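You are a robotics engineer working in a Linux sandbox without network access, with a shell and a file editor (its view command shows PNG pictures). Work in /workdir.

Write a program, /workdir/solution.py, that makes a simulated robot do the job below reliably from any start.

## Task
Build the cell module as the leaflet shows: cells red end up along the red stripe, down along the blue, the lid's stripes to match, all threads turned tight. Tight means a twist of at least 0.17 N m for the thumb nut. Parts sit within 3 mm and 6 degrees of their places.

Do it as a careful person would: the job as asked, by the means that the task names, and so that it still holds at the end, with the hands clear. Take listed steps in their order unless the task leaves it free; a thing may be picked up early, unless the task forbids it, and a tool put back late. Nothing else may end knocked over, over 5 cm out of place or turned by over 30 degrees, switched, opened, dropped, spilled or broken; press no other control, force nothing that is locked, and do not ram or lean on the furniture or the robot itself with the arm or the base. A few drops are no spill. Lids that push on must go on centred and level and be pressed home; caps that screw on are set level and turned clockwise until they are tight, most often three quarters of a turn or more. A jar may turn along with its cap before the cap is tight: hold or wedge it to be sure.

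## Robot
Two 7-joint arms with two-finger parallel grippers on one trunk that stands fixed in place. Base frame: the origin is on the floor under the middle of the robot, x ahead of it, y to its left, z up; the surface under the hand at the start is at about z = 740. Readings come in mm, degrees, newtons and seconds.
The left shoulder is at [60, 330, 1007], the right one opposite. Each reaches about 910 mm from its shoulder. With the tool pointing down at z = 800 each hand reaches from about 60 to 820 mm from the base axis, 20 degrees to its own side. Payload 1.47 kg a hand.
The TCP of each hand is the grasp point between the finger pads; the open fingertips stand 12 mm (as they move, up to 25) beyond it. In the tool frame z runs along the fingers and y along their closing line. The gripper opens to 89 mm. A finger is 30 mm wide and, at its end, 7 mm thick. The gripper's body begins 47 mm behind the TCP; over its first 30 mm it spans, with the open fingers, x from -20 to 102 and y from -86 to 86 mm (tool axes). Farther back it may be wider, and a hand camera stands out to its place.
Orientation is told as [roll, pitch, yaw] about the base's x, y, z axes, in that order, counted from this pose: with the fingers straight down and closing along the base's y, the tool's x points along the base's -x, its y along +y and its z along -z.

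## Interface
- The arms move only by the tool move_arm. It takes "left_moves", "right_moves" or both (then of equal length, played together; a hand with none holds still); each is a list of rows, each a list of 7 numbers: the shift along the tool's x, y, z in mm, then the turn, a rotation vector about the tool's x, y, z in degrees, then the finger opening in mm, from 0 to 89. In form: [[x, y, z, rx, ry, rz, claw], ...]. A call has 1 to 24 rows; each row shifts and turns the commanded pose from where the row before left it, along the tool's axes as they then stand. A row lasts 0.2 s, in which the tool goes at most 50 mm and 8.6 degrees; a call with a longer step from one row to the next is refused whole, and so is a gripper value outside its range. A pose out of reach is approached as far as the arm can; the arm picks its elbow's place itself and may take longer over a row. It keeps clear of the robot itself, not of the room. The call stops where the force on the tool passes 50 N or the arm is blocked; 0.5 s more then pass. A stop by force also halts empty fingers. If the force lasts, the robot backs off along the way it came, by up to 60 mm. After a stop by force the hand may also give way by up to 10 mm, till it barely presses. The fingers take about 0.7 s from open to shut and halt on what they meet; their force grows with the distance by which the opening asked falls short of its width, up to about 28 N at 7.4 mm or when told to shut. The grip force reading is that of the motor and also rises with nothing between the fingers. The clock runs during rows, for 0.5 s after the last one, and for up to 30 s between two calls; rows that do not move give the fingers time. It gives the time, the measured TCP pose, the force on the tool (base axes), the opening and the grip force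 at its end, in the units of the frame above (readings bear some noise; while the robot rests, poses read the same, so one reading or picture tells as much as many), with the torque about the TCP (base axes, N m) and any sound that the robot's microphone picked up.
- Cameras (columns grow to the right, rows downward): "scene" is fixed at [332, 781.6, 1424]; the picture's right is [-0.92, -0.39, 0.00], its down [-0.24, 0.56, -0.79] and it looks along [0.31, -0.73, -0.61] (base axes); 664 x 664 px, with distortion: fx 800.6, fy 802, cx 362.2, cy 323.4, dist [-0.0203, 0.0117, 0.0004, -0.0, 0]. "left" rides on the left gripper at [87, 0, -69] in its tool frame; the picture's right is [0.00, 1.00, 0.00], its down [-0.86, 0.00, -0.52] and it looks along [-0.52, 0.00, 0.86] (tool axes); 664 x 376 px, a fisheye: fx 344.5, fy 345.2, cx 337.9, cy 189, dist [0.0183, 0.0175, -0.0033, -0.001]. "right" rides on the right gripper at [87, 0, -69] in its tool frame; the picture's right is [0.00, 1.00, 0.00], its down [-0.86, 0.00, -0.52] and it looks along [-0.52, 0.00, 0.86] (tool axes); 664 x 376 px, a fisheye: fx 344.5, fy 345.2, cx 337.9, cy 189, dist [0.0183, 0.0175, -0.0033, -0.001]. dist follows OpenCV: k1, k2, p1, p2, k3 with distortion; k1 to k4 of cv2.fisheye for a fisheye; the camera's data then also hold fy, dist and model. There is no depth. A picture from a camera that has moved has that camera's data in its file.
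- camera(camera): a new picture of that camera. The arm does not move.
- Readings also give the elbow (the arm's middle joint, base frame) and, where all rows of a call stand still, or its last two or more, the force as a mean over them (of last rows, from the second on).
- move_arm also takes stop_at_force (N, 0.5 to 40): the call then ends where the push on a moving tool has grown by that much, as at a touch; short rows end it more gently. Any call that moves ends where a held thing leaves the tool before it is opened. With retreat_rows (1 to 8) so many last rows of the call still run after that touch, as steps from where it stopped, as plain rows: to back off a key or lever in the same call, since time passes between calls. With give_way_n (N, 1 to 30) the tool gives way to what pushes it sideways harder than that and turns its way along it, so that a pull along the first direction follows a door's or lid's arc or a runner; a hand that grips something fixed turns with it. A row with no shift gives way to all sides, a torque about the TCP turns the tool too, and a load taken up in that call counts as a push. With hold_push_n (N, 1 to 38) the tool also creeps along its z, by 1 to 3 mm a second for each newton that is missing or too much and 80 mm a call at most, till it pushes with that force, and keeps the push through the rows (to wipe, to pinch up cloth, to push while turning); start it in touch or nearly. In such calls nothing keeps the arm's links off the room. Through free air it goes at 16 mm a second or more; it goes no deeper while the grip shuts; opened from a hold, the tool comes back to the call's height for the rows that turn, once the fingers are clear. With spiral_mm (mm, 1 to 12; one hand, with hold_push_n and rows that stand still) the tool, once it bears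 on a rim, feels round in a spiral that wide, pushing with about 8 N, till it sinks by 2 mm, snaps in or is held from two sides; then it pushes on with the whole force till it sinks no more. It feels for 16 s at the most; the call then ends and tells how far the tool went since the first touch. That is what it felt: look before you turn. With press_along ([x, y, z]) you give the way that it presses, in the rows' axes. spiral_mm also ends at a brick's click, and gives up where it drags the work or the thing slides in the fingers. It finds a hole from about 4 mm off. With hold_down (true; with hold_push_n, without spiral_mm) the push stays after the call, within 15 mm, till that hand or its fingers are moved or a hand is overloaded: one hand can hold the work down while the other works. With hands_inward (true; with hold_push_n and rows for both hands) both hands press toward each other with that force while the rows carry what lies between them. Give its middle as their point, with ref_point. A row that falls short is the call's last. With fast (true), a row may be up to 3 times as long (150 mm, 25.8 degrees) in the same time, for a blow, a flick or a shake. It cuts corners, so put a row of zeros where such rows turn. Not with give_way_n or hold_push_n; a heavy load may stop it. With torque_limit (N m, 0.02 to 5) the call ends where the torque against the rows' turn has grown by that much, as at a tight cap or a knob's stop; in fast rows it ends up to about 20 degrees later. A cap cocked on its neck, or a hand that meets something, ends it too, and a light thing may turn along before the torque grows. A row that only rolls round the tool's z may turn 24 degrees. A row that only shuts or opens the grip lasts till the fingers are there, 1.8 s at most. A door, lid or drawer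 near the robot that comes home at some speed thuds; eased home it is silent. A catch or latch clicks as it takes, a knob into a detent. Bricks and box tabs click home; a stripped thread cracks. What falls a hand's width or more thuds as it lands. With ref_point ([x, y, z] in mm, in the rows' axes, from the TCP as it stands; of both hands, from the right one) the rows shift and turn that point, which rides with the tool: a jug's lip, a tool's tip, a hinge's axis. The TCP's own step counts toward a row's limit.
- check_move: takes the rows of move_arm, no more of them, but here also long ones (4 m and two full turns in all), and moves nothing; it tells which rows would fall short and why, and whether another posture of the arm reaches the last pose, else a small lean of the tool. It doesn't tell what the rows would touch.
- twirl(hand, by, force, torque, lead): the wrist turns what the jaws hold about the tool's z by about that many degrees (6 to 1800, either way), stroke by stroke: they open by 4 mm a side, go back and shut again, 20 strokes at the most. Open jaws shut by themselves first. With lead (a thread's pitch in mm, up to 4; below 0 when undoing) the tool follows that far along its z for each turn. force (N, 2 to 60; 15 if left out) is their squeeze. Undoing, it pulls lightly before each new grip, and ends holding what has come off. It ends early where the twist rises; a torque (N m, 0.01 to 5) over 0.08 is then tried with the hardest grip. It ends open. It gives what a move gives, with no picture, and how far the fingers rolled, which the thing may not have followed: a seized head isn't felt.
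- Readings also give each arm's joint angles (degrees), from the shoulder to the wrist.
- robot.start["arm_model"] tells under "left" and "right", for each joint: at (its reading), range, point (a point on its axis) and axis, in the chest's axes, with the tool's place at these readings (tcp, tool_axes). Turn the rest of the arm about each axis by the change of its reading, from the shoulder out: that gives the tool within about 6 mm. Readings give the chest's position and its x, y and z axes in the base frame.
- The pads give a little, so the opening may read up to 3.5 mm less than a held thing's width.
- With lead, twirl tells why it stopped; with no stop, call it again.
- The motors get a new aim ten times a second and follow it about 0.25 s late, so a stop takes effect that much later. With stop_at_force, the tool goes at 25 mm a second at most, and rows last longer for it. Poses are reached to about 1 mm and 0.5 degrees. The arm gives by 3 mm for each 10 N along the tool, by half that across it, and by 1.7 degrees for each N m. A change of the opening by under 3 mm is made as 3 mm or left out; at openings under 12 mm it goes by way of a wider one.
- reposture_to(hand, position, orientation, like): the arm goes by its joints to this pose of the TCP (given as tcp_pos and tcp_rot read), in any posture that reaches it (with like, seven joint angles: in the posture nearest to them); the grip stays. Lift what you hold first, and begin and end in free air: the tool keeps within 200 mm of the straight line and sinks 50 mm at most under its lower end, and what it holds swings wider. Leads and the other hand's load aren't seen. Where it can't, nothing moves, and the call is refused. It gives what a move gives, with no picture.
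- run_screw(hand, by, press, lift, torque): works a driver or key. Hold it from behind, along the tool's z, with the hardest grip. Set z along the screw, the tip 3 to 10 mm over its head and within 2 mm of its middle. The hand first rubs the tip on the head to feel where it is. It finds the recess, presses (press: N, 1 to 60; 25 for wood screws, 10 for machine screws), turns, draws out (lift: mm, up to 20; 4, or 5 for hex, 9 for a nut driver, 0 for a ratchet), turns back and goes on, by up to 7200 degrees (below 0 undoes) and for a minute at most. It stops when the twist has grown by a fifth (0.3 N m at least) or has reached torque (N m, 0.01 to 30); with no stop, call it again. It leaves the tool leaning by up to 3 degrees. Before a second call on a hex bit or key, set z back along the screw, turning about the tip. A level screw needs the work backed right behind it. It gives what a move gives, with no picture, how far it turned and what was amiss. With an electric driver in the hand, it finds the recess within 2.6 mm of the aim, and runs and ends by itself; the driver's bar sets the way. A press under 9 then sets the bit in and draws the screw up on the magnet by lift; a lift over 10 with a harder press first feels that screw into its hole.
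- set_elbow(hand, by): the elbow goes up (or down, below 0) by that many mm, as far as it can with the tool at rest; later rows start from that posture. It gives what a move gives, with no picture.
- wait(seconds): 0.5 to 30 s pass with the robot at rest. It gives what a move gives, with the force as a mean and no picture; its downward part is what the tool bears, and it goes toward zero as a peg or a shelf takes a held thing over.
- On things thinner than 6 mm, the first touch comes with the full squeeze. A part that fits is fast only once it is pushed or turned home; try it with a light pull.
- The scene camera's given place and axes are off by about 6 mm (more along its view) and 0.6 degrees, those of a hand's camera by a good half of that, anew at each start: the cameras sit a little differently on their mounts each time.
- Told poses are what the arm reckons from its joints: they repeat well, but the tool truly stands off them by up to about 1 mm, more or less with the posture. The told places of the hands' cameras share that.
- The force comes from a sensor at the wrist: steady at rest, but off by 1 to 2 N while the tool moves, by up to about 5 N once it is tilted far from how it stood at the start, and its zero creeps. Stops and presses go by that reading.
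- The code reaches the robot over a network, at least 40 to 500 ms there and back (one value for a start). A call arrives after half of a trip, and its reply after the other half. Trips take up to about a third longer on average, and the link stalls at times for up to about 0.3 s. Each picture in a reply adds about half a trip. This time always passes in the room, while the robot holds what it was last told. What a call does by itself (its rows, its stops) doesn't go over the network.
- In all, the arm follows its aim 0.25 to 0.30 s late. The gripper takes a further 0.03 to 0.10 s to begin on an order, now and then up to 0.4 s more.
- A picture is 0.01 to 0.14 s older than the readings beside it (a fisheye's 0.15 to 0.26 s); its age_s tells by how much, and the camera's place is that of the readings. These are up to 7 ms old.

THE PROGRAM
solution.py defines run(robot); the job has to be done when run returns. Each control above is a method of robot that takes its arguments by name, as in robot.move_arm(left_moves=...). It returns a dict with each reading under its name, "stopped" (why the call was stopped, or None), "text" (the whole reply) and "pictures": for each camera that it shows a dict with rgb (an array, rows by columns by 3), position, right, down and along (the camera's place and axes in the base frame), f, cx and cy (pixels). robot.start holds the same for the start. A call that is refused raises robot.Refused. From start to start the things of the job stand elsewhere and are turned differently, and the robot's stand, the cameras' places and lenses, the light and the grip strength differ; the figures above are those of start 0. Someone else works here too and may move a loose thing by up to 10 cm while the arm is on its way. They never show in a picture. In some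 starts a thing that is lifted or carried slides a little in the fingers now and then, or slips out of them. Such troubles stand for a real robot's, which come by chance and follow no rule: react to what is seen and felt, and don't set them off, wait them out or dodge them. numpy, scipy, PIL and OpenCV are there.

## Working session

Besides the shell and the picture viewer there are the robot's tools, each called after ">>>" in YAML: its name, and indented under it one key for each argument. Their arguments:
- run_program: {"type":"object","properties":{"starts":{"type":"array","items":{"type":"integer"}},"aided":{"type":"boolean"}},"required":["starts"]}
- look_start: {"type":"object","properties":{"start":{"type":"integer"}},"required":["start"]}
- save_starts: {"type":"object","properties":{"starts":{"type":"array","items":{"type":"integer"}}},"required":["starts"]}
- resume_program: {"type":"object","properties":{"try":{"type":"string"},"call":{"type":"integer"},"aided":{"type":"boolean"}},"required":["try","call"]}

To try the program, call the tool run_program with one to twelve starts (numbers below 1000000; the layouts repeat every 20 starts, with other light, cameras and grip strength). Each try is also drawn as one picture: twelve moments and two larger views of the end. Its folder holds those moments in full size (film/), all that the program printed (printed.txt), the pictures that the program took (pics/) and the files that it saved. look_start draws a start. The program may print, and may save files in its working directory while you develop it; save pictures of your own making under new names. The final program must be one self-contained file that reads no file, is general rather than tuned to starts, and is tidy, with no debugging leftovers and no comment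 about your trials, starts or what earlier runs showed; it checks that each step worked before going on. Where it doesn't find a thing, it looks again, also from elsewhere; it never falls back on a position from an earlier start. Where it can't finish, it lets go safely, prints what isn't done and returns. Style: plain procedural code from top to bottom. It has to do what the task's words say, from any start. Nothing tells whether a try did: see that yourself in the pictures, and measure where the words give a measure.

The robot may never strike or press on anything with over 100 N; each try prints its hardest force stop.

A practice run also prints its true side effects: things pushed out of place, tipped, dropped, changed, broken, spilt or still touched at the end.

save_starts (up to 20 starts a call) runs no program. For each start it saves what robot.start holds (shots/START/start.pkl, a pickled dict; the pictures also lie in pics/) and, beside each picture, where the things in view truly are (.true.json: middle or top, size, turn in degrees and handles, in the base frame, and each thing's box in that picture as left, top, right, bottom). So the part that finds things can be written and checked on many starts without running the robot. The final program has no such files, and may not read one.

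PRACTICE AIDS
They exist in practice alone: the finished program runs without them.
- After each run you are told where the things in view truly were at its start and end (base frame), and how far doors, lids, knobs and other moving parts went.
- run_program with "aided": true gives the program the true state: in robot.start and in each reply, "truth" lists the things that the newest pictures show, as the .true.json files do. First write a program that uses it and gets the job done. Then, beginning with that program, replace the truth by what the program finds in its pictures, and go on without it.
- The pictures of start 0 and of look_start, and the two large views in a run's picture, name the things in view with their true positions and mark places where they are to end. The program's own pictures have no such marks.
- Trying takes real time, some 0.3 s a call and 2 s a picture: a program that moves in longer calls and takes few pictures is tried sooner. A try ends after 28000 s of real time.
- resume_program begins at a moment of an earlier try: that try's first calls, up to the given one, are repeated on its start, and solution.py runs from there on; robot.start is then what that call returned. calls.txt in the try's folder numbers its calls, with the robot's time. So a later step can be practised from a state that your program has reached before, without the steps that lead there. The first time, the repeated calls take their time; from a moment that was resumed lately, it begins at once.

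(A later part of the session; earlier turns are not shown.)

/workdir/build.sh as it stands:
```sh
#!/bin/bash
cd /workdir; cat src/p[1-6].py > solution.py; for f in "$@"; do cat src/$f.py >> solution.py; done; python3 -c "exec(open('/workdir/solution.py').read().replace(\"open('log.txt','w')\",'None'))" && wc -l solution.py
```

```bash
cd /workdir && ./build.sh dev && cat src/dev.py && cat lg.sh tw.py fin.py
```

```text
1551 solution.py


# ================= DEV
import pickle, time, traceback, builtins, json, os
np.set_printoptions(suppress=True,linewidth=200,precision=1)
LOG=open('log.txt','w'); D={'n':0,'truth':None,'calls':0}
def L(*a): builtins.print('%5.0f #%d'%(job['reading']['time'],D['calls']),*a,file=LOG,flush=True)
def print(*a): L('PRINT',*a); builtins.print(*[str(x)[:90] for x in a])
def vec(T): return np.r_[T[:3,3],Rotation.from_matrix(T[:3,:3]).as_rotvec(degrees=True)]
def tv(T): return '%s yaw %.0f tilt %.1f'%(T[:3,3],heading(-T[:3,0]),angle(T[:3,2],DOWN[2]))
class Spy:
    def __init__(s,r): s.r=r; s.start=r.start; s.Refused=r.Refused
    def __getattr__(s,n):
        def f(**k):
            D['calls']+=1; o=getattr(s.r,n)(**k)
            if n=='camera':
                h=k['camera']; D['truth']=o.get('truth'); D['n']+=1
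                if h in HANDS: pickle.dump({'pic':dict(o['pictures'][h]),'hand':h,'tool':tool_pose(h),'w':width(h),'truth':o.get('truth'),'job':{k:v for k,v in job.items() if k not in('robot','reading','overview')}},open('p%03d.pkl'%D['n'],'wb'))
            elif n!='check_move':
                h=k.get('hand') or ('left' if 'left_moves' in k else 'right'); job['reading']=o
                L('   ',n[:4],h[0],len(k.get(h+'_moves',[])),{a[:6]:b for a,b in k.items() if a in('stop_at_force','spiral_mm','by')} or '',tv(tool_pose(h)),'w',width(h),'F',np.array(o[h+'_ft_force']),'j3 %.0f'%o[h+'_joint angles'][2],(o['stopped'] or '').split('): ')[-1][:34],o.get('fingers rolled',''))
            return o
        return f
NAME={'board':'protection board','lid':'contact lid','nut':'thumb nut'}
MID={'board':21,'lid':11.5,'nut':6.5}
def terr(kind,T):
    c=carry(T,[[0,0,MID.get(kind,32.5)]])[0]
    tt=[t for t in D['truth'] or [] if t['name']==NAME.get(kind,'battery cell')]
    if not tt: return ''
    t=min(tt,key=lambda t:np.linalg.norm(c-t['centre'])); return 'err %s tilt %s'%(c-t['centre'],t['tilt'])
def wrap(name,after=None,before=None):
    f=globals()[name]
    def g(*a,**k):
        if before: before(*a,**k)
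        t=time.process_time(); o=f(*a,**k); D['dt']=time.process_time()-t
        if after: after(o,*a,**k)
        return o
    globals()[name]=g
def stock(): return {k:'%d%s'%(len(known(k)),'*'*sum(t['askew'] for t in known(k))) for k in PARTS if known(k)}
wrap('fit_mount',lambda o,*a:L('MOUNT',vec(o[0]),vec(o[1]),o[2]))
wrap('measure',lambda o,views,T,shape,*a:L('  measure p%d'%D['n'],shape,vec(o[0]),o[1],terr(shape,o[0]) if shape!='frame' else ''))
wrap('shows',lambda o,views,kind,T:L('  shows p%d'%D['n'],kind,T[:3,3],'%.2f'%o))
wrap('look',lambda o,h:L('  look p%d'%D['n'],stock()))
wrap('get_to_know',lambda o:L('KNOWN',stock(),[(k,vec(T)[[0,1,5]].round().tolist()) for k,T in job['fixtures']]))
wrap('locate',lambda o,views,kind,spot:L('  LOCATE p%d'%D['n'],len(views),kind,carry(o[0],[[0,0,MID.get(kind,32.5)]])[0],'tilt %.0f yaw %.0f score %.2f'%(angle(o[0][:3,2],UP),heading(o[0][:3,2]),o[1]),terr(kind,o[0]),'%.1fs'%D['dt']))
wrap('inspect',lambda o,kind,spot:L('  inspected',stock(),'built',len(job['built'])),lambda kind,spot:L('INSPECT',kind,spot))
wrap('search',None,lambda kind,spots:L('SEARCH',kind,len(spots),spots[0]) if missing(kind)>0 else 0)
wrap('strays',lambda o,v,kind:L('  strays p%d'%D['n'],[s[:2].round().tolist() for s in o[:6]],stock()))
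wrap('plan_setting_aside',lambda o,t:L('  plan aside',t['kind'],t['pose'][:3,3],'cost %.0f'%o['cost'],'%.1fs'%D['dt']))
wrap('take',None,lambda step:L('TAKE',step['thing']['kind'],'ASKEW'*step['thing']['askew'],step['hand'],step['thing']['pose'][:3,3],'tilt %.0f cost %.0f'%(angle((step['thing']['pose']@step['grip'])[:3,2],-UP),step['cost']),step['hold']))
wrap('put_down',None,lambda step:L('PUT',step['place'][:3,3],'part tilt %.0f'%angle(step['place'][:3,2],UP)))
wrap('let_go',None,lambda step,b:L('  LETGO short %.1f'%(tool_pose(step['hand'])[2,3]-job['aim'][2,3])))
wrap('stands',lambda o,*a:L('  STANDS',o))
wrap('has_slid',lambda o,*a:L('  SLID') if o else 0)
wrap('recover',None,lambda:L('RECOVER'))
_run=run
def run(robot):
    t0=time.process_time()
    try: _run(Spy(robot))
    except Exception: L(traceback.format_exc()); raise
    builtins.print('built',len(job['built']),'cpu %.0f'%(time.process_time()-t0))
#!/bin/bash
for r in "$@"; do echo "== $r"; grep -v "    move\|    repo\|shows\|measure\|look p\|  twir\|MOUNT" $r/log.txt | cut -c1-170; done
import sys,glob,re
for r in sorted(glob.glob('runs/%s_*'%sys.argv[1])):
    L=open(r+'/log.txt').read().split('\n'); out=[]
    z=lambda l:float(re.search(r'\[\s*\S+\s+\S+\s+([\d.]+)\s*\] yaw',l)[1])
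    for i,l in enumerate(L):
        if "'stop_a': 2.5" in l: out.append('| touch %.1f%s'%(z(l),'' if 'force' in l else '!'))
        if '  twir' in l: out.append('%.0f>%.0f:%s%s'%(z(L[i-1])%100,z(l)%100,l.split()[-1][:-2],'T' if 'torque' in l or 'twist' in l else ''))
    print(r[-3:],' '.join(out))
exec(open('dv.py').read())
import re
ims=[]
for run in sorted(sum([glob.glob('runs/%s_*'%a) for a in sys.argv[1:]],[])):
    L=open(run+'/log.txt').read()
    for kind in ('red cell','nut'):
        ns=re.findall(r'shows p(\d+) %s \[\s*(\S+)\s+(\S+)\s+(\S+?)\s*\]'%kind,L)
        ns=[n for n in ns if float(n[3])>(744 if kind!='nut' else 800)]
        if not ns: continue
        v=vw(run,int(ns[-1][0])); F=job['frame'][v['hand']]
        c=carry(F,[[0,0,70]])[0]; px=project(v,carry(F,[[-43,0,72],[43,0,72]])); d=px[1]-px[0]
        sc=70/np.linalg.norm(d)*1.3; a=np.degrees(np.arctan2(d[1],d[0]))+90
        M=cv2.getRotationMatrix2D(tuple(map(float,project(v,c))),a,sc); M[:,2]+=np.array([95,75])-project(v,c)
        ims.append(label(cv2.warpAffine(raw(v,1.3),M,(190,150),flags=cv2.INTER_CUBIC),run[-3:]))
sheetof(ims,8)
```

>>> run_program:
  starts: [228,229,230,231,232,233,234,235,236,237,238,239]

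```text
start 228: the program ran to its end; ended at 1039 s after 551 calls; force stops 0; side effects: none; picture: runs/028_start228/film.png
truly, at the start (base frame, mm): battery cell middle [647.0, 359.0, 772.0], turned -82.0 degrees; battery cell middle [488.0, 282.0, 778.0], turned -111.0 degrees; battery cell middle [473.0, 245.0, 778.0], turned -111.0 degrees; battery cell middle [459.0, 208.0, 778.0], turned -111.0 degrees; battery cell middle [551.0, 300.0, 778.0], turned -111.0 degrees; battery cell middle [536.0, 263.0, 778.0], turned -111.0 degrees; battery cell middle [522.0, 226.0, 778.0], turned -111.0 degrees; battery cell middle [715.0, -8.0, 772.0], turned 0.0 degrees; protection board middle [512.0, -119.0, 766.0], turned -93.0 degrees; contact lid middle [686.0, -247.0, 752.0], turned 177.0 degrees; thumb nut middle [481.0, 41.0, 746.0], turned 17.0 degrees; thumb nut middle [577.0, -314.0, 746.0], turned -127.0 degrees; cell block middle [505.0, 254.0, 751.0], turned -111.0 degrees; board rest middle [512.0, -119.0, 748.0], turned -93.0 degrees; cell frame middle [600.0, 30.0, 788.0], turned -90.0 degrees
truly, at the end (base frame, mm): battery cell middle [573.0, -4.0, 779.0], turned -60.0 degrees; battery cell middle [626.0, 19.0, 779.0], turned -97.0 degrees; battery cell middle [627.0, 42.0, 779.0], turned -97.0 degrees; battery cell middle [458.0, 208.0, 778.0], turned -111.0 degrees; battery cell middle [626.0, -4.0, 779.0], turned -150.0 degrees; battery cell middle [573.0, 19.0, 779.0], turned -112.0 degrees; battery cell middle [627.0, 65.0, 779.0], turned -111.0 degrees; battery cell middle [715.0, -8.0, 772.0], turned 0.0 degrees; protection board middle [600.0, 30.0, 768.0], turned 90.0 degrees; contact lid middle [686.0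, -247.0, 752.0], turned 177.0 degrees; thumb nut middle [481.0, 41.0, 746.0], turned 17.0 degrees; thumb nut middle [577.0, -314.0, 746.0], turned -127.0 degrees; cell block middle [504.0, 254.0, 751.0], turned -111.0 degrees; scrap tray middle [540.0, -700.0, 754.0], turned -90.0 degrees
setback: the board has slid in the fingers
setback: stopped in row 2 (left hand): the held thing left the tool; the commanded pose is
setback: no board was found that a hand can take
setback: no board was found that a hand can take
setback: no board was found that a hand can take
setback: no board was found that a hand can take
not done: board, red cell, red cell, lid, nut, nut, tightening, tightening
built 6 cpu 64

start 229: the program ran to its end; ended at 941 s after 333 calls; force stops 0; side effects: none; picture: runs/028_start229/film.png
truly, at the start (base frame, mm): battery cell middle [466.0, 220.0, 772.0], turned -71.0 degrees; battery cell middle [533.0, 115.0, 778.0], turned -94.0 degrees; battery cell middle [531.0, 75.0, 778.0], turned -94.0 degrees; battery cell middle [528.0, 35.0, 778.0], turned -94.0 degrees; battery cell middle [588.0, 152.0, 778.0], turned -94.0 degrees; battery cell middle [594.0, 217.0, 772.0], turned 81.0 degrees; battery cell middle [583.0, 72.0, 778.0], turned -94.0 degrees; battery cell middle [673.0, -165.0, 772.0], turned -75.0 degrees; protection board middle [414.0, -229.0, 766.0], turned -106.0 degrees; contact lid middle [655.0, -331.0, 752.0], turned 70.0 degrees; thumb nut middle [657.0, -205.0, 746.0], turned -3.0 degrees; thumb nut middle [455.0, -378.0, 746.0], turned -162.0 degrees; cell block middle [558.0, 94.0, 751.0], turned -94.0 degrees; cell frame middle [550.0, -120.0, 788.0], turned -90.0 degrees; board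 rest middle [414.0, -229.0, 748.0], turned -106.0 degrees; module leaflet middle [838.0, -63.0, 873.0], turned -90.0 degrees
truly, at the end (base frame, mm): battery cell middle [523.0, -86.0, 779.0], turned -71.0 degrees; battery cell middle [577.0, -132.0, 779.0], turned -94.0 degrees; battery cell middle [577.0, -109.0, 779.0], turned -95.0 degrees; battery cell middle [523.0, -132.0, 779.0], turned -93.0 degrees; battery cell middle [577.0, -86.0, 779.0], turned -94.0 degrees; battery cell middle [523.0, -109.0, 779.0], turned 81.0 degrees; battery cell middle [577.0, -155.0, 779.0], turned -80.0 degrees; battery cell middle [523.0, -155.0, 779.0], turned -76.0 degrees; protection board middle [550.0, -121.0, 768.0], turned -90.0 degrees; contact lid middle [551.0, -121.0, 824.0], turned -90.0 degrees; thumb nut middle [550.0, -59.0, 824.0], turned 3.0 degrees; thumb nut middle [550.0, -181.0, 824.0], turned 154.0 degrees; board rest middle [413.0, -228.0, 748.0], turned -106.0 degrees
setback: the lid does not stand between the fingers as it should
the cell module is built
built 12 cpu 12

start 230: the program ran to its end; ended at 1123 s after 392 calls; force stops 0; side effects: none; picture: runs/028_start230/film.png
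truly, at the start (base frame, mm): battery cell middle [368.0, 237.0, 772.0], turned 84.0 degrees; battery cell middle [529.0, 301.0, 778.0], turned -87.0 degrees; battery cell middle [531.0, 261.0, 778.0], turned -87.0 degrees; battery cell middle [387.0, 191.0, 772.0], turned 6.0 degrees; battery cell middle [579.0, 344.0, 778.0], turned -87.0 degrees; battery cell middle [772.0, 244.0, 772.0], turned 39.0 degrees; battery cell middle [583.0, 264.0, 778.0], turned -87.0 degrees; battery cell middle [641.0, 120.0, 772.0], turned 169.0 degrees; protection board middle [390.0, -30.0, 766.0], turned -114.0 degrees; contact lid middle [653.0, -264.0, 752.0], turned 85.0 degrees; thumb nut middle [452.0, -226.0, 746.0], turned -154.0 degrees; thumb nut middle [388.0, -286.0, 746.0], turned -92.0 degrees; board rest middle [390.0, -30.0, 748.0], turned -114.0 degrees; cell block middle [556.0, 282.0, 751.0], turned -87.0 degrees; cell frame middle [550.0, 30.0, 788.0], turned -90.0 degrees
truly, at the end (base frame, mm): battery cell middle [523.0, 18.0, 779.0], turned 83.0 degrees; battery cell middle [577.0, 18.0, 779.0], turned -87.0 degrees; battery cell middle [577.0, -5.0, 779.0], turned 102.0 degrees; battery cell middle [523.0, 42.0, 779.0], turned 9.0 degrees; battery cell middle [577.0, 41.0, 779.0], turned -87.0 degrees; battery cell middle [523.0, 64.0, 779.0], turned 126.0 degrees; battery cell middle [577.0, 64.0, 779.0], turned -88.0 degrees; battery cell middle [522.0, -5.0, 779.0], turned 169.0 degrees; protection board middle [550.0, 29.0, 768.0], turned -90.0 degrees; contact lid middle [551.0, 30.0, 824.0], turned -91.0 degrees; thumb nut middle [550.0, 91.0, 824.0], turned -179.0 degrees; thumb nut middle [549.0, -31.0, 824.0], turned -117.0 degrees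; cell block middle [555.0, 282.0, 751.0], turned -87.0 degrees; scrap tray middle [490.0, -700.0, 754.0], turned -90.0 degrees
setback: the grey cell has slid in the fingers
setback: the grey cell could not be set down
setback: the grey cell could not be set down
setback: the grey cell could not be set down
setback: the grey cell could not be set down
setback: stopped in row 3 (left hand): the held thing left the tool; the commanded pose is
the cell module is built
built 12 cpu 14

start 231: the program ran to its end; ended at 762 s after 448 calls; force stops 0; side effects: none; picture: runs/028_start231/film.png
truly, at the start (base frame, mm): battery cell middle [382.0, 211.0, 772.0], turned 94.0 degrees; battery cell middle [526.0, 268.0, 778.0], turned -81.0 degrees; battery cell middle [532.0, 228.0, 778.0], turned -81.0 degrees; battery cell middle [428.0, 129.0, 772.0], turned 81.0 degrees; battery cell middle [572.0, 315.0, 778.0], turned -81.0 degrees; battery cell middle [662.0, 295.0, 772.0], turned -73.0 degrees; battery cell middle [584.0, 236.0, 778.0], turned -81.0 degrees; battery cell middle [645.0, 62.0, 772.0], turned -153.0 degrees; protection board middle [481.0, -171.0, 766.0], turned -104.0 degrees; contact lid middle [604.0, -209.0, 752.0], turned -92.0 degrees; thumb nut middle [477.0, -356.0, 746.0], turned -168.0 degrees; thumb nut middle [705.0, -280.0, 746.0], turned 111.0 degrees; board rest middle [481.0, -171.0, 748.0], turned -104.0 degrees; cell frame middle [550.0, -20.0, 788.0], turned -90.0 degrees; cell block middle [555.0, 252.0, 751.0], turned -81.0 degrees
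truly, at the end (base frame, mm): battery cell middle [382.0, 211.0, 772.0], turned 94.0 degrees; battery cell middle [578.0, -32.0, 779.0], turned -80.0 degrees; battery cell middle [203.0, -52.0, 749.0], turned 81.0 degrees; battery cell middle [428.0, 129.0, 772.0], turned 81.0 degrees; battery cell middle [578.0, 14.0, 779.0], turned -81.0 degrees; battery cell middle [662.0, 295.0, 772.0], turned -73.0 degrees; battery cell middle [577.0, -9.0, 779.0], turned -79.0 degrees; battery cell middle [645.0, 62.0, 772.0], turned -153.0 degrees; protection board middle [550.0, -20.0, 768.0], turned -90.0 degrees; contact lid middle [604.0, -209.0, 752.0], turned -92.0 degrees; thumb nut middle [477.0, -356.0, 746.0], turned -168.0 degrees; thumb nut middle [705.0, -280.0, 746.0], turned 111.0 degrees; cell block middle [553.0, 252.0, 751.0], turned -82.0 degrees; board rest middle [481.0, -171.0, 748.0], turned -104.0 degrees; scrap tray middle [490.0, -750.0, 754.0], turned -90.0 degrees
setback: stopped in row 4 (left hand): the held thing left the tool; the commanded pose is
setback: stopped in row 15 (left hand): the held thing left the tool; the commanded pose i
setback: no grey cell was found that a hand can take
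setback: no grey cell was found that a hand can take
setback: no grey cell was found that a hand can take
setback: no grey cell was found that a hand can take
not done: grey cell, red cell, red cell, red cell, red cell, lid, nut, nut, tightening, ti
built 4 cpu 18

start 232: the program ran to its end; ended at 827 s after 299 calls; force stops 0; side effects: none; picture: runs/028_start232/film.png
truly, at the start (base frame, mm): battery cell middle [484.0, 157.0, 772.0], turned 105.0 degrees; battery cell middle [559.0, 162.0, 778.0], turned -99.0 degrees; battery cell middle [552.0, 122.0, 778.0], turned -99.0 degrees; battery cell middle [460.0, 55.0, 772.0], turned -27.0 degrees; battery cell middle [616.0, 193.0, 778.0], turned -99.0 degrees; battery cell middle [761.0, 125.0, 772.0], turned -93.0 degrees; battery cell middle [604.0, 114.0, 778.0], turned -99.0 degrees; battery cell middle [724.0, -64.0, 772.0], turned 45.0 degrees; protection board middle [527.0, -275.0, 766.0], turned -104.0 degrees; contact lid middle [647.0, -382.0, 752.0], turned -3.0 degrees; thumb nut middle [596.0, -230.0, 746.0], turned -64.0 degrees; thumb nut middle [420.0, -270.0, 746.0], turned 14.0 degrees; cell block middle [581.0, 138.0, 751.0], turned -99.0 degrees; board rest middle [527.0, -275.0, 748.0], turned -104.0 degrees; cell frame middle [600.0, -70.0, 788.0], turned -90.0 degrees
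truly, at the end (base frame, mm): battery cell middle [573.0, -81.0, 779.0], turned 104.0 degrees; battery cell middle [627.0, -105.0, 779.0], turned 156.0 degrees; battery cell middle [627.0, -81.0, 779.0], turned -99.0 degrees; battery cell middle [572.0, -104.0, 779.0], turned -27.0 degrees; battery cell middle [627.0, -35.0, 779.0], turned -99.0 degrees; battery cell middle [573.0, -35.0, 779.0], turned -4.0 degrees; battery cell middle [627.0, -58.0, 779.0], turned -100.0 degrees; battery cell middle [573.0, -58.0, 779.0], turned 104.0 degrees; protection board middle [600.0, -70.0, 768.0], turned -91.0 degrees; contact lid middle [599.0, -70.0, 824.0], turned -91.0 degrees; thumb nut middle [600.0, -131.0, 824.0], turned -75.0 degrees; board rest middle [526.0, -275.0, 748.0], turned -104.0 degrees
the cell module is built
built 12 cpu 11

start 233: the program ran to its end; ended at 805 s after 297 calls; force stops 0; side effects: none; picture: runs/028_start233/film.png
truly, at the start (base frame, mm): battery cell middle [723.0, 461.0, 772.0], turned -10.0 degrees; battery cell middle [571.0, 265.0, 778.0], turned -82.0 degrees; battery cell middle [577.0, 226.0, 778.0], turned -82.0 degrees; battery cell middle [542.0, 30.0, 772.0], turned 8.0 degrees; battery cell middle [618.0, 312.0, 778.0], turned -82.0 degrees; battery cell middle [748.0, 269.0, 772.0], turned -170.0 degrees; battery cell middle [628.0, 233.0, 778.0], turned -82.0 degrees; battery cell middle [786.0, -9.0, 772.0], turned 35.0 degrees; protection board middle [614.0, -175.0, 766.0], turned -66.0 degrees; contact lid middle [758.0, -202.0, 752.0], turned -86.0 degrees; thumb nut middle [531.0, -226.0, 746.0], turned 36.0 degrees; thumb nut middle [445.0, -87.0, 746.0], turned -98.0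 degrees; cell block middle [600.0, 249.0, 751.0], turned -82.0 degrees; board rest middle [614.0, -175.0, 748.0], turned -66.0 degrees; cell frame middle [650.0, 30.0, 788.0], turned -90.0 degrees
truly, at the end (base frame, mm): battery cell middle [623.0, 19.0, 779.0], turned -10.0 degrees; battery cell middle [623.0, -4.0, 779.0], turned 8.0 degrees; battery cell middle [623.0, 42.0, 779.0], turned -170.0 degrees; battery cell middle [623.0, 65.0, 779.0], turned 95.0 degrees; contact lid middle [650.0, 31.0, 824.0], turned -90.0 degrees; thumb nut middle [650.0, 91.0, 824.0], turned 9.0 degrees; thumb nut middle [649.0, -31.0, 824.0], turned -126.0 degrees; cell block middle [599.0, 249.0, 751.0], turned -82.0 degrees
the cell module is built
built 12 cpu 12

start 234: the program ran to its end; ended at 1128 s after 407 calls; force stops 0; side effects: none; picture: runs/028_start234/film.png
truly, at the start (base frame, mm): battery cell middle [625.0, 344.0, 772.0], turned 30.0 degrees; battery cell middle [621.0, 225.0, 778.0], turned -89.0 degrees; battery cell middle [622.0, 185.0, 778.0], turned -89.0 degrees; battery cell middle [623.0, 145.0, 778.0], turned -89.0 degrees; battery cell middle [673.0, 266.0, 778.0], turned -89.0 degrees; battery cell middle [673.0, 226.0, 778.0], turned -89.0 degrees; battery cell middle [674.0, 186.0, 778.0], turned -89.0 degrees; battery cell middle [675.0, 73.0, 772.0], turned -138.0 degrees; protection board middle [543.0, -270.0, 766.0], turned -102.0 degrees; contact lid middle [675.0, -263.0, 752.0], turned 101.0 degrees; thumb nut middle [455.0, -245.0, 746.0], turned -109.0 degrees; thumb nut middle [410.0, -128.0, 746.0], turned 80.0 degrees; cell frame middle [600.0, -70.0, 788.0], turned -90.0 degrees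; board rest middle [543.0, -270.0, 748.0], turned -102.0 degrees; cell block middle [648.0, 206.0, 751.0], turned -89.0 degrees
truly, at the end (base frame, mm): battery cell middle [573.0, -105.0, 779.0], turned 31.0 degrees; battery cell middle [627.0, -58.0, 779.0], turned -38.0 degrees; battery cell middle [627.0, -105.0, 779.0], turned -89.0 degrees; battery cell middle [573.0, -58.0, 779.0], turned -90.0 degrees; battery cell middle [627.0, -35.0, 779.0], turned -179.0 degrees; battery cell middle [573.0, -81.0, 779.0], turned -89.0 degrees; battery cell middle [627.0, -82.0, 779.0], turned -89.0 degrees; battery cell middle [573.0, -35.0, 779.0], turned -139.0 degrees; protection board middle [600.0, -70.0, 768.0], turned -90.0 degrees; contact lid middle [600.0, -69.0, 824.0], turned -90.0 degrees; thumb nut middle [600.0, -131.0, 824.0], turned -138.0 degrees; thumb nut middle [600.0, -9.0, 824.0], turned 37.0 degrees; board rest middle [542.0, -270.0, 748.0], turned -102.0 degrees
setback: stopped in row 7 (left hand): the held thing left the tool; the commanded pose is
the cell module is built
built 12 cpu 17

start 235: the program ran to its end; ended at 782 s after 293 calls; force stops 0; side effects: none; picture: runs/028_start235/film.png
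truly, at the start (base frame, mm): battery cell middle [454.0, 296.0, 772.0], turned 59.0 degrees; battery cell middle [539.0, 261.0, 778.0], turned -86.0 degrees; battery cell middle [542.0, 221.0, 778.0], turned -86.0 degrees; battery cell middle [484.0, 106.0, 772.0], turned -148.0 degrees; battery cell middle [588.0, 305.0, 778.0], turned -86.0 degrees; battery cell middle [694.0, 154.0, 772.0], turned 114.0 degrees; battery cell middle [594.0, 225.0, 778.0], turned -86.0 degrees; battery cell middle [436.0, 40.0, 772.0], turned 68.0 degrees; protection board middle [494.0, -186.0, 766.0], turned -100.0 degrees; contact lid middle [627.0, -170.0, 752.0], turned 14.0 degrees; thumb nut middle [341.0, -51.0, 746.0], turned 70.0 degrees; thumb nut middle [534.0, -430.0, 746.0], turned -12.0 degrees; cell block middle [566.0, 243.0, 751.0], turned -86.0 degrees; board rest middle [494.0, -186.0, 748.0], turned -100.0 degrees; cell frame middle [550.0, -20.0, 788.0], turned -90.0 degrees; module leaflet middle [837.0, -68.0, 873.0], turned -94.0 degrees
truly, at the end (base frame, mm): battery cell middle [523.0, 15.0, 779.0], turned 58.0 degrees; battery cell middle [577.0, -32.0, 779.0], turned -85.0 degrees; battery cell middle [577.0, -55.0, 779.0], turned -85.0 degrees; battery cell middle [522.0, -32.0, 779.0], turned -148.0 degrees; battery cell middle [577.0, -9.0, 779.0], turned -86.0 degrees; battery cell middle [522.0, -55.0, 779.0], turned 114.0 degrees; battery cell middle [577.0, 14.0, 779.0], turned -86.0 degrees; battery cell middle [523.0, -9.0, 779.0], turned 67.0 degrees; protection board middle [550.0, -21.0, 768.0], turned -90.0 degrees; contact lid middle [550.0, -21.0, 824.0], turned -90.0 degrees; thumb nut middle [549.0, -81.0, 824.0], turned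 41.0 degrees; thumb nut middle [550.0, 41.0, 824.0], turned -38.0 degrees; cell block middle [564.0, 243.0, 751.0], turned -86.0 degrees; board rest middle [493.0, -185.0, 748.0], turned -101.0 degrees; scrap tray middle [490.0, -750.0, 754.0], turned -90.0 degrees
the cell module is built
built 12 cpu 11

start 236: the program ran to its end; ended at 950 s after 373 calls; force stops 0; side effects: none; picture: runs/028_start236/film.png
truly, at the start (base frame, mm): battery cell middle [416.0, 234.0, 772.0], turned 24.0 degrees; battery cell middle [514.0, 235.0, 778.0], turned -90.0 degrees; battery cell middle [514.0, 195.0, 778.0], turned -90.0 degrees; battery cell middle [408.0, 163.0, 772.0], turned 31.0 degrees; battery cell middle [566.0, 275.0, 778.0], turned -90.0 degrees; battery cell middle [664.0, 175.0, 772.0], turned -80.0 degrees; battery cell middle [566.0, 195.0, 778.0], turned -90.0 degrees; battery cell middle [692.0, -62.0, 772.0], turned 158.0 degrees; protection board middle [397.0, -102.0, 766.0], turned -118.0 degrees; contact lid middle [607.0, -285.0, 752.0], turned -109.0 degrees; thumb nut middle [407.0, 31.0, 746.0], turned -69.0 degrees; thumb nut middle [486.0, -314.0, 746.0], turned 29.0 degrees; board rest middle [397.0, -102.0, 748.0], turned -118.0 degrees; cell frame middle [550.0, -20.0, 788.0], turned -90.0 degrees; cell block middle [540.0, 215.0, 751.0], turned -90.0 degrees
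truly, at the end (base frame, mm): battery cell middle [523.0, -31.0, 779.0], turned 24.0 degrees; battery cell middle [577.0, 14.0, 779.0], turned -91.0 degrees; battery cell middle [523.0, -8.0, 779.0], turned 30.0 degrees; battery cell middle [523.0, -54.0, 779.0], turned -80.0 degrees; battery cell middle [577.0, -54.0, 779.0], turned -91.0 degrees; battery cell middle [524.0, 15.0, 779.0], turned 158.0 degrees; protection board middle [550.0, -20.0, 768.0], turned 89.0 degrees; contact lid middle [550.0, -20.0, 824.0], turned -91.0 degrees; thumb nut middle [550.0, -81.0, 824.0], turned -105.0 degrees; thumb nut middle [550.0, 41.0, 824.0], turned 5.0 degrees; cell block middle [538.0, 216.0, 751.0], turned -90.0 degrees; scrap tray middle [490.0, -750.0, 754.0], turned -90.0 degrees
setback: the board has slid in the fingers
setback: the nut does not stand between the fingers as it should
the cell module is built
built 12 cpu 13

start 237: the program ran to its end; ended at 1416 s after 586 calls; force stops 0; side effects: none; picture: runs/028_start237/film.png
truly, at the start (base frame, mm): battery cell middle [457.0, 328.0, 772.0], turned -18.0 degrees; battery cell middle [706.0, 317.0, 778.0], turned -95.0 degrees; battery cell middle [702.0, 277.0, 778.0], turned -95.0 degrees; battery cell middle [482.0, 37.0, 772.0], turned 152.0 degrees; battery cell middle [761.0, 352.0, 778.0], turned -95.0 degrees; battery cell middle [758.0, 312.0, 778.0], turned -95.0 degrees; battery cell middle [754.0, 272.0, 778.0], turned -95.0 degrees; battery cell middle [816.0, 113.0, 772.0], turned -115.0 degrees; protection board middle [569.0, -188.0, 766.0], turned -98.0 degrees; contact lid middle [712.0, -216.0, 752.0], turned -81.0 degrees; thumb nut middle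 [806.0, -214.0, 746.0], turned 40.0 degrees; thumb nut middle [437.0, -186.0, 746.0], turned -155.0 degrees; board rest middle [569.0, -188.0, 748.0], turned -98.0 degrees; cell frame middle [650.0, 30.0, 788.0], turned -90.0 degrees; cell block middle [730.0, 295.0, 751.0], turned -95.0 degrees
truly, at the end (base frame, mm): battery cell middle [622.0, -5.0, 779.0], turned -20.0 degrees; battery cell middle [677.0, -5.0, 779.0], turned 6.0 degrees; battery cell middle [623.0, 18.0, 779.0], turned -40.0 degrees; battery cell middle [623.0, 41.0, 779.0], turned -21.0 degrees; battery cell middle [623.0, 64.0, 779.0], turned 148.0 degrees; protection board middle [650.0, 30.0, 768.0], turned -90.0 degrees; contact lid middle [651.0, 30.0, 824.0], turned -91.0 degrees; thumb nut middle [650.0, 91.0, 824.0], turned 12.0 degrees; thumb nut middle [649.0, -31.0, 824.0], turned 179.0 degrees; board rest middle [568.0, -188.0, 748.0], turned -98.0 degrees; scrap tray middle [590.0, -700.0, 754.0], turned -90.0 degrees
setback: stopped in row 4 (left hand): the held thing left the tool; the commanded pose is
setback: stopped in row 5 (left hand): the held thing left the tool; the commanded pose is
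setback: stopped in row 17 (left hand): the held thing left the tool; the commanded pose i
setback: stopped in row 6 (left hand): the held thing left the tool; the commanded pose is
setback: stopped in row 8 (left hand): the held thing left the tool; the commanded pose is
the cell module is built
built 12 cpu 29

start 238: the program ran to its end; ended at 904 s after 317 calls; force stops 0; side effects: none; picture: runs/028_start238/film.png
truly, at the start (base frame, mm): battery cell middle [464.0, 204.0, 772.0], turned 13.0 degrees; battery cell middle [510.0, 168.0, 778.0], turned -69.0 degrees; battery cell middle [525.0, 131.0, 778.0], turned -69.0 degrees; battery cell middle [374.0, -180.0, 772.0], turned 16.0 degrees; battery cell middle [544.0, 225.0, 778.0], turned -69.0 degrees; battery cell middle [702.0, 185.0, 772.0], turned 29.0 degrees; battery cell middle [573.0, 150.0, 778.0], turned -69.0 degrees; battery cell middle [697.0, 33.0, 772.0], turned 44.0 degrees; protection board middle [461.0, -224.0, 766.0], turned -71.0 degrees; contact lid middle [652.0, -283.0, 752.0], turned -85.0 degrees; thumb nut middle [492.0, -464.0, 746.0], turned -62.0 degrees; thumb nut middle [301.0, -302.0, 746.0], turned -24.0 degrees; board rest middle [461.0, -224.0, 748.0], turned -71.0 degrees; cell block middle [542.0, 159.0, 751.0], turned -69.0 degrees; cell frame middle [550.0, -70.0, 788.0], turned -90.0 degrees
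truly, at the end (base frame, mm): battery cell middle [523.0, -35.0, 779.0], turned 13.0 degrees; battery cell middle [577.0, -105.0, 779.0], turned -98.0 degrees; battery cell middle [577.0, -82.0, 779.0], turned -69.0 degrees; battery cell middle [523.0, -81.0, 779.0], turned 15.0 degrees; battery cell middle [577.0, -36.0, 779.0], turned -68.0 degrees; battery cell middle [523.0, -58.0, 779.0], turned 29.0 degrees; battery cell middle [577.0, -59.0, 779.0], turned -83.0 degrees; battery cell middle [523.0, -104.0, 779.0], turned 15.0 degrees; protection board middle [550.0, -70.0, 768.0], turned -90.0 degrees; contact lid middle [550.0, -71.0, 824.0], turned -91.0 degrees; thumb nut middle [551.0, -9.0, 824.0], turned -86.0 degrees; thumb nut middle [550.0, -131.0, 824.0], turned -31.0 degrees; board rest middle [459.0, -224.0, 748.0], turned -71.0 degrees; cell block middle [541.0, 160.0, 751.0], turned -68.0 degrees
setback: the nut does not stand between the fingers as it should
the cell module is built
built 12 cpu 10

start 239: the program ran to its end; ended at 984 s after 340 calls; force stops 0; side effects: none; picture: runs/028_start239/film.png
truly, at the start (base frame, mm): battery cell middle [403.0, 391.0, 772.0], turned 87.0 degrees; battery cell middle [514.0, 235.0, 778.0], turned -90.0 degrees; battery cell middle [514.0, 195.0, 778.0], turned -90.0 degrees; battery cell middle [436.0, 30.0, 772.0], turned -116.0 degrees; battery cell middle [566.0, 275.0, 778.0], turned -90.0 degrees; battery cell middle [684.0, 141.0, 772.0], turned -140.0 degrees; battery cell middle [566.0, 195.0, 778.0], turned -90.0 degrees; battery cell middle [662.0, -55.0, 772.0], turned 82.0 degrees; protection board middle [385.0, -114.0, 766.0], turned -65.0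 degrees; contact lid middle [623.0, -247.0, 752.0], turned -104.0 degrees; thumb nut middle [705.0, -373.0, 746.0], turned 115.0 degrees; thumb nut middle [671.0, -107.0, 746.0], turned 100.0 degrees; cell block middle [540.0, 215.0, 751.0], turned -90.0 degrees; board rest middle [385.0, -114.0, 748.0], turned -65.0 degrees; cell frame middle [550.0, -20.0, 788.0], turned -90.0 degrees
truly, at the end (base frame, mm): battery cell middle [523.0, 15.0, 779.0], turned 94.0 degrees; battery cell middle [577.0, -32.0, 779.0], turned -90.0 degrees; battery cell middle [577.0, -8.0, 779.0], turned -90.0 degrees; battery cell middle [523.0, -8.0, 779.0], turned -117.0 degrees; battery cell middle [577.0, -55.0, 779.0], turned -90.0 degrees; battery cell middle [523.0, -31.0, 779.0], turned -142.0 degrees; battery cell middle [577.0, 14.0, 779.0], turned -91.0 degrees; battery cell middle [522.0, -54.0, 779.0], turned 81.0 degrees; protection board middle [550.0, -20.0, 768.0], turned -91.0 degrees; contact lid middle [551.0, -20.0, 824.0], turned -90.0 degrees; thumb nut middle [550.0, 41.0, 824.0], turned 96.0 degrees; thumb nut middle [550.0, -81.0, 824.0], turned 92.0 degrees; cell block middle [539.0, 215.0, 751.0], turned -90.0 degrees; scrap tray middle [490.0, -750.0, 754.0], turned -90.0 degrees; board rest middle [384.0, -115.0, 748.0], turned -65.0 degrees
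setback: stopped in row 5 (left hand): the held thing left the tool; the commanded pose is
setback: stopped in row 3 (left hand): the held thing left the tool; the commanded pose is
the cell module is built
built 12 cpu 14
```

```bash
cd /workdir && ./lg.sh runs/028_start228 | head -90
```

```text
== runs/028_start228
   73 #31 KNOWN {'board': '1', 'grey cell': '4', 'red cell': '4', 'lid': '1', 'nut': '2'} [('leaflet', [810.0, 20.0, 6.0]), ('board rest', [510.0, -122.0, 0.0]), ('cell b
   73 #31 TAKE board  left [ 510.  -121.5  743. ] tilt 0 cost 8 (6, 26, 16)
   98 #43   SLID
   98 #43 PRINT setback: the board has slid in the fingers
   98 #43 RECOVER
  101 #45 PUT [380.  -40.  739.2] part tilt 0
  112 #49   LETGO short 6.1
  117 #52 SEARCH board 1 [380.  -40.  739.2]
  124 #55   strays p16 [] {'board': '1', 'grey cell': '4', 'red cell': '4', 'lid': '1', 'nut': '2'}
  124 #55 INSPECT board [380.4 -39.9 743. ]
  145 #67   STANDS True
  145 #67   inspected {'board': '1', 'grey cell': '4', 'red cell': '4', 'lid': '1', 'nut': '2'} built 0
  145 #67 TAKE board  left [381.3 -38.2 743. ] tilt 0 cost 6 (6, 26, 16)
  178 #85   LETGO short 1.5
  182 #89 TAKE grey cell  left [551. 299. 743.] tilt 0 cost 9 (18.4, 31, 24)
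  229 #107   LETGO short 5.0
  234 #111 TAKE grey cell  left [485.8 280.2 743. ] tilt 0 cost 14 (18.4, 31, 24)
  260 #126   LETGO short 0.4
  265 #130 TAKE grey cell  left [473.  243.2 743. ] tilt 0 cost 15 (18.4, 31, 24)
  290 #144   LETGO short 1.4
  295 #148 TAKE grey cell  left [522.5 223.5 743. ] tilt 0 cost 23 (18.4, 31, 24)
  320 #163   LETGO short -0.0
  325 #167 TAKE red cell  left [645.8 361.5 743. ] tilt 0 cost 8 (18.4, 31, 24)
  347 #179 RECOVER
  351 #182 SEARCH red cell 1 [569.9  -2.1 866.9]
  355 #184   strays p46 [[575.0, 4.0]] {'red cell': '3', 'lid': '1', 'nut': '2'}
  355 #184 INSPECT red cell [574.6   3.5 755. ]
  376 #196   LOCATE p52 6 red cell [573.5  -3.2 778.8] tilt 0 yaw -132 score 0.74  0.7s
  376 #196   inspected {'red cell': '3', 'lid': '1', 'nut': '2'} built 5
  376 #196 TAKE red cell  left [536.8 262.7 743. ] tilt 0 cost 10 (18.4, 31, 24)
  401 #210   LETGO short 1.3
  406 #214 SEARCH board 13 [599.9  31.7 739.2]
  414 #217   strays p57 [[602.0, 12.0], [602.0, 73.0]] {'red cell': '2', 'lid': '1', 'nut': '2'}
  414 #217 INSPECT board [601.7  11.8 755. ]
  435 #229   LOCATE p63 6 board [625.5  37.4 793.5] tilt 9 yaw 100 score 0.57  0.6s
  435 #229   inspected {'red cell': '2', 'lid': '1', 'nut': '2'} built 6
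  435 #229 INSPECT board [601.6  72.9 755. ]
  464 #242   LOCATE p69 6 board [628.4  33.4 789.2] tilt 28 yaw 96 score 0.57  0.6s
  464 #242   inspected {'red cell': '2', 'lid': '1', 'nut': '2'} built 6
  474 #245   strays p70 [] {'red cell': '2', 'lid': '1', 'nut': '2'}
  477 #247   strays p71 [[602.0, 41.0]] {'red cell': '2', 'lid': '1', 'nut': '2'}
  479 #249   strays p72 [[591.0, 0.0]] {'red cell': '2', 'lid': '1', 'nut': '2'}
  483 #251   strays p73 [] {'red cell': '2', 'lid': '1', 'nut': '2'}
  486 #253   strays p74 [] {'red cell': '2', 'lid': '1', 'nut': '2'}
  488 #255   strays p75 [] {'red cell': '2', 'lid': '1', 'nut': '2'}
  501 #259   strays p76 [[613.0, 86.0]] {'red cell': '2', 'lid': '1', 'nut': '2'}
  504 #261   strays p77 [[597.0, 30.0]] {'red cell': '2', 'lid': '1', 'nut': '2'}
  506 #263   strays p78 [[583.0, 22.0]] {'red cell': '2', 'lid': '1', 'nut': '2'}
  510 #265   strays p79 [] {'red cell': '2', 'lid': '1', 'nut': '2'}
  513 #267   strays p80 [] {'red cell': '2', 'lid': '1', 'nut': '2'}
  515 #269   strays p81 [] {'red cell': '2', 'lid': '1', 'nut': '2'}
  522 #272   strays p82 [[601.0, 48.0], [601.0, -12.0]] {'red cell': '2', 'lid': '1', 'nut': '2'}
  533 #276   strays p83 [] {'red cell': '2', 'lid': '1', 'nut': '2'}
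  535 #278   strays p84 [[597.0, -22.0], [598.0, 51.0]] {'red cell': '2', 'lid': '1', 'nut': '2'}
  538 #280   strays p85 [[890.0, -218.0]] {'red cell': '2', 'lid': '1', 'nut': '2'}
  542 #282   strays p86 [] {'red cell': '2', 'lid': '1', 'nut': '2'}
  544 #284   strays p87 [] {'red cell': '2', 'lid': '1', 'nut': '2'}
  547 #286   strays p88 [[587.0, 32.0]] {'red cell': '2', 'lid': '1', 'nut': '2'}
  557 #290   strays p89 [] {'red cell': '2', 'lid': '1', 'nut': '2'}
  560 #292   strays p90 [[603.0, -4.0]] {'red cell': '2', 'lid': '1', 'nut': '2'}
  562 #294   strays p91 [] {'red cell': '2', 'lid': '1', 'nut': '2'}
  566 #296   strays p92 [] {'red cell': '2', 'lid': '1', 'nut': '2'}
  568 #298   strays p93 [] {'red cell': '2', 'lid': '1', 'nut': '2'}
  571 #300   strays p94 [] {'red cell': '2', 'lid': '1', 'nut': '2'}
  571 #300 PRINT setback: no board was found that a hand can take
  571 #300 RECOVER
  574 #302 SEARCH board 13 [ 369.3 -120.   740. ]
  578 #304   strays p95 [[613.0, 21.0], [612.0, 86.0]] {'red cell': '2', 'lid': '1', 'nut': '2'}
  581 #306   strays p96 [[597.0, 26.0]] {'red cell': '2', 'lid': '1', 'nut': '2'}
  581 #306 INSPECT board [596.9  26.5 755. ]
  601 #318   LOCATE p102 6 board [631.   34.5 771.9] tilt 6 yaw 135 score 0.57  0.6s
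  601 #318   inspected {'red cell': '2', 'lid': '1', 'nut': '2'} built 6
  612 #321   strays p103 [[582.0, 25.0]] {'red cell': '2', 'lid': '1', 'nut': '2'}
  615 #323   strays p104 [] {'red cell': '2', 'lid': '1', 'nut': '2'}
  618 #325   strays p105 [] {'red cell': '2', 'lid': '1', 'nut': '2'}
  620 #327   strays p106 [] {'red cell': '2', 'lid': '1', 'nut': '2'}
  624 #329   strays p107 [[589.0, 73.0], [882.0, 260.0]] {'red cell': '2', 'lid': '1', 'nut': '2'}
  636 #333   strays p108 [] {'red cell': '2', 'lid': '1', 'nut': '2'}
  638 #335   strays p109 [[602.0, 39.0]] {'red cell': '2', 'lid': '1', 'nut': '2'}
  641 #337   strays p110 [] {'red cell': '2', 'lid': '1', 'nut': '2'}
  644 #339   strays p111 [] {'red cell': '2', 'lid': '1', 'nut': '2'}
  647 #341   strays p112 [] {'red cell': '2', 'lid': '1', 'nut': '2'}
  649 #343   strays p113 [] {'red cell': '2', 'lid': '1', 'nut': '2'}
  662 #347   strays p114 [] {'red cell': '2', 'lid': '1', 'nut': '2'}
  664 #349   strays p115 [[603.0, -3.0]] {'red cell': '2', 'lid': '1', 'nut': '2'}
  667 #351   strays p116 [[591.0, 4.0]] {'red cell': '2', 'lid': '1', 'nut': '2'}
  671 #353   strays p117 [] {'red cell': '2', 'lid': '1', 'nut': '2'}
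  674 #355   strays p118 [] {'red cell': '2', 'lid': '1', 'nut': '2'}
  676 #357   strays p119 [] {'red cell': '2', 'lid': '1', 'nut': '2'}
```

```bash
cd /workdir && ./lg.sh runs/028_start231 | head -70; ./lg.sh runs/028_start230 | head -50
```

```text
== runs/028_start231
   70 #31 KNOWN {'board': '1', 'grey cell': '4', 'red cell': '4', 'lid': '1', 'nut': '2'} [('leaflet', [745.0, 42.0, -13.0]), ('board rest', [483.0, -171.0, 167.0]), ('ce
   70 #31 TAKE board  left [ 482.6 -170.6  743. ] tilt 0 cost 8 (6, 26, 16)
  114 #54   LETGO short 1.5
  118 #58 TAKE grey cell  left [571.5 314.2 743. ] tilt 0 cost 7 (18.4, 31, 24)
  143 #71   LETGO short 1.1
  148 #75 TAKE grey cell  left [582.9 235.9 743. ] tilt 0 cost 13 (18.4, 31, 24)
  173 #89   LETGO short 3.7
  178 #93 TAKE grey cell  left [531.6 230.7 743. ] tilt 0 cost 13 (18.4, 31, 24)
  191 #102 RECOVER
  195 #105 SEARCH grey cell 1 [532.1 226.9 919. ]
  196 #107   strays p27 [[560.0, 226.0]] {'grey cell': '1', 'red cell': '4', 'lid': '1', 'nut': '2'}
  196 #107 INSPECT grey cell [560.3 225.7 755. ]
  217 #119   STANDS True
  217 #119   LOCATE p33 6 grey cell [559.8 219.4 769.8] tilt 90 yaw -23 score 0.84  0.7s
  217 #119   inspected {'grey cell': '2*', 'red cell': '4', 'lid': '1', 'nut': '2'} built 3
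  217 #119   plan aside grey cell [530.  232.2 769.7] cost 67 1.6s
  217 #119 TAKE grey cell ASKEW left [530.  232.2 769.7] tilt 7 cost 67 (65, 80, 80)
  243 #131 PUT [360.   32.5 748.9] part tilt 90
  253 #135   LETGO short 1.1
  258 #138 SEARCH grey cell 1 [360.   32.5 748.9]
  262 #140   strays p34 [[358.0, -1.0]] {'grey cell': '1', 'red cell': '4', 'lid': '1', 'nut': '2'}
  262 #140 INSPECT grey cell [357.7  -1.5 755. ]
  282 #152   LOCATE p40 6 grey cell [358.4  -0.2 748.2] tilt 90 yaw -90 score 0.82  0.7s
  282 #152   inspected {'grey cell': '2*', 'red cell': '4', 'lid': '1', 'nut': '2'} built 3
  282 #152   plan aside grey cell [358.7  32.3 748.1] cost 41 1.2s
  282 #152 TAKE grey cell ASKEW left [358.7  32.3 748.1] tilt 45 cost 41 (18.4, 30, 30)
  302 #162 PUT [ 340.  -160.   739.7] part tilt 0
  305 #163 RECOVER
  309 #166 SEARCH grey cell 1 [345.9 -62.  913.5]
  314 #168   strays p41 [] {'grey cell': '1', 'red cell': '4', 'lid': '1', 'nut': '2'}
  319 #170   strays p42 [] {'grey cell': '1', 'red cell': '4', 'lid': '1', 'nut': '2'}
  319 #170 INSPECT grey cell [345.9 -62.  913.5]
  344 #183   LOCATE p48 6 grey cell [222.7 -48.5 776.9] tilt 29 yaw 14 score 0.70  0.7s
  344 #183   inspected {'grey cell': '1', 'red cell': '4', 'lid': '1', 'nut': '2'} built 3
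  344 #183 TAKE grey cell  left [527.2 267.  743. ] tilt 0 cost 13 (18.4, 31, 24)
  375 #200   LETGO short 1.3
  380 #204 SEARCH grey cell 13 [321.3 120.  740. ]
  383 #206   strays p53 [] {'red cell': '4', 'lid': '1', 'nut': '2'}
  385 #208   strays p54 [] {'red cell': '4', 'lid': '1', 'nut': '2'}
  388 #210   strays p55 [] {'red cell': '4', 'lid': '1', 'nut': '2'}
  391 #212   strays p56 [] {'red cell': '4', 'lid': '1', 'nut': '2'}
  394 #214   strays p57 [] {'red cell': '4', 'lid': '1', 'nut': '2'}
  396 #216   strays p58 [] {'red cell': '4', 'lid': '1', 'nut': '2'}
  399 #218   strays p59 [] {'red cell': '4', 'lid': '1', 'nut': '2'}
  411 #223   strays p60 [] {'red cell': '4', 'lid': '1', 'nut': '2'}
  413 #225   strays p61 [] {'red cell': '4', 'lid': '1', 'nut': '2'}
  415 #227   strays p62 [[970.0, 237.0], [987.0, 276.0]] {'red cell': '4', 'lid': '1', 'nut': '2'}
  419 #229   strays p63 [] {'red cell': '4', 'lid': '1', 'nut': '2'}
  421 #231   strays p64 [] {'red cell': '4', 'lid': '1', 'nut': '2'}
  424 #233   strays p65 [] {'red cell': '4', 'lid': '1', 'nut': '2'}
  430 #236   strays p66 [] {'red cell': '4', 'lid': '1', 'nut': '2'}
  432 #238   strays p67 [] {'red cell': '4', 'lid': '1', 'nut': '2'}
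  434 #240   strays p68 [[889.0, -560.0], [956.0, -422.0], [967.0, -404.0], [941.0, -431.0], [974.0, -380.0]] {'red cell': '4', 'lid': '1', 'nut': '2'}
  438 #242   strays p69 [] {'red cell': '4', 'lid': '1', 'nut': '2'}
  440 #244   strays p70 [] {'red cell': '4', 'lid': '1', 'nut': '2'}
  442 #246   strays p71 [] {'red cell': '4', 'lid': '1', 'nut': '2'}
  446 #248   strays p72 [] {'red cell': '4', 'lid': '1', 'nut': '2'}
  456 #252   strays p73 [] {'red cell': '4', 'lid': '1', 'nut': '2'}
  459 #254   strays p74 [] {'red cell': '4', 'lid': '1', 'nut': '2'}
  461 #256   strays p75 [[971.0, -294.0]] {'red cell': '4', 'lid': '1', 'nut': '2'}
  464 #258   strays p76 [] {'red cell': '4', 'lid': '1', 'nut': '2'}
  467 #260   strays p77 [] {'red cell': '4', 'lid': '1', 'nut': '2'}
  469 #262   strays p78 [] {'red cell': '4', 'lid': '1', 'nut': '2'}
  469 #262 PRINT setback: no grey cell was found that a hand can take
  469 #262 RECOVER
  472 #264 SEARCH grey cell 13 [549.  -18.5 739.7]
  476 #266   strays p79 [] {'red cell': '4', 'lid': '1', 'nut': '2'}
  478 #268   strays p80 [] {'red cell': '4', 'lid': '1', 'nut': '2'}
  480 #270   strays p81 [] {'red cell': '4', 'lid': '1', 'nut': '2'}
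== runs/028_start230
   80 #31 KNOWN {'board': '1', 'grey cell': '4', 'red cell': '4', 'lid': '1', 'nut': '2'} [('leaflet', [769.0, -65.0, 9.0]), ('board rest', [390.0, -30.0, 156.0]), ('cell
   80 #31 TAKE board  left [390.2 -30.2 743. ] tilt 0 cost 8 (6, 26, 16)
  120 #48   LETGO short 1.2
  126 #52 TAKE grey cell  left [586.5 270.  743. ] tilt 0 cost 7 (18.4, 31, 24)
  156 #67   LETGO short 0.8
  162 #71 TAKE grey cell  left [575.4 345.9 743. ] tilt 0 cost 13 (18.4, 31, 24)
  191 #85   LETGO short 0.4
  196 #89 TAKE grey cell  left [527.6 261.8 743. ] tilt 0 cost 13 (18.4, 31, 24)
  214 #99   SLID
  214 #99 PRINT setback: the grey cell has slid in the fingers
  214 #99 RECOVER
  217 #101 PUT [ 340.  -160.   739.3] part tilt 0
  230 #106 PRINT setback: the grey cell could not be set down
  230 #106 RECOVER
  234 #108 PUT [ 340.  -160.   739.3] part tilt 0
  247 #113 PRINT setback: the grey cell could not be set down
  247 #113 RECOVER
  251 #115 PUT [400.  100.  739.3] part tilt 0
  260 #119 PRINT setback: the grey cell could not be set down
  260 #119 RECOVER
  264 #121 PUT [400.  100.  739.3] part tilt 0
  277 #126 PRINT setback: the grey cell could not be set down
  277 #126 RECOVER
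  281 #128 PUT [ 340.  -160.   739.3] part tilt 0
  291 #131 RECOVER
  296 #134 SEARCH grey cell 1 [ 337.4 -159.4  879.1]
  308 #138   strays p28 [[249.0, -134.0]] {'grey cell': '1', 'red cell': '4', 'lid': '1', 'nut': '2'}
  308 #138 INSPECT grey cell [ 248.6 -134.3  755. ]
  331 #150   LOCATE p34 6 grey cell [ 247.8 -133.7  748.4] tilt 91 yaw 165 score 0.87  0.7s
  331 #150   inspected {'grey cell': '2*', 'red cell': '4', 'lid': '1', 'nut': '2'} built 3
  331 #150   plan aside grey cell [ 279.2 -142.2  748.9] cost 24 0.9s
  331 #150 TAKE grey cell ASKEW right [ 279.2 -142.2  748.9] tilt 46 cost 24 (18.4, 30, 30)
  360 #161 PUT [400.  100.  740.4] part tilt 0
  374 #166   LETGO short -0.2
  380 #169 SEARCH grey cell 1 [400.  100.  740.4]
  400 #175   strays p35 [] {'grey cell': '2', 'red cell': '4', 'lid': '1', 'nut': '2'}
  400 #175 INSPECT grey cell [398.2 100.2 743. ]
  423 #187   STANDS True
  423 #187   inspected {'grey cell': '2', 'red cell': '4', 'lid': '1', 'nut': '2'} built 3
  423 #187 TAKE grey cell  left [527.2 301.5 743. ] tilt 0 cost 13 (18.4, 31, 24)
  450 #200   LETGO short 1.1
  455 #204 TAKE grey cell  left [398. 101. 743.] tilt 0 cost 24 (18.4, 31, 24)
  484 #218   LETGO short 1.4
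  490 #222 TAKE red cell  left [640.5 118.9 743. ] tilt 0 cost 8 (18.4, 31, 24)
  521 #237   LETGO short 0.7
  526 #241 TAKE red cell  left [367.8 235.2 743. ] tilt 0 cost 14 (18.4, 31, 24)
  556 #255   LETGO short 1.3
  562 #259 TAKE red cell  left [385.8 191.8 743. ] tilt 0 cost 15 (18.4, 31, 24)
  592 #275   LETGO short 1.9
```

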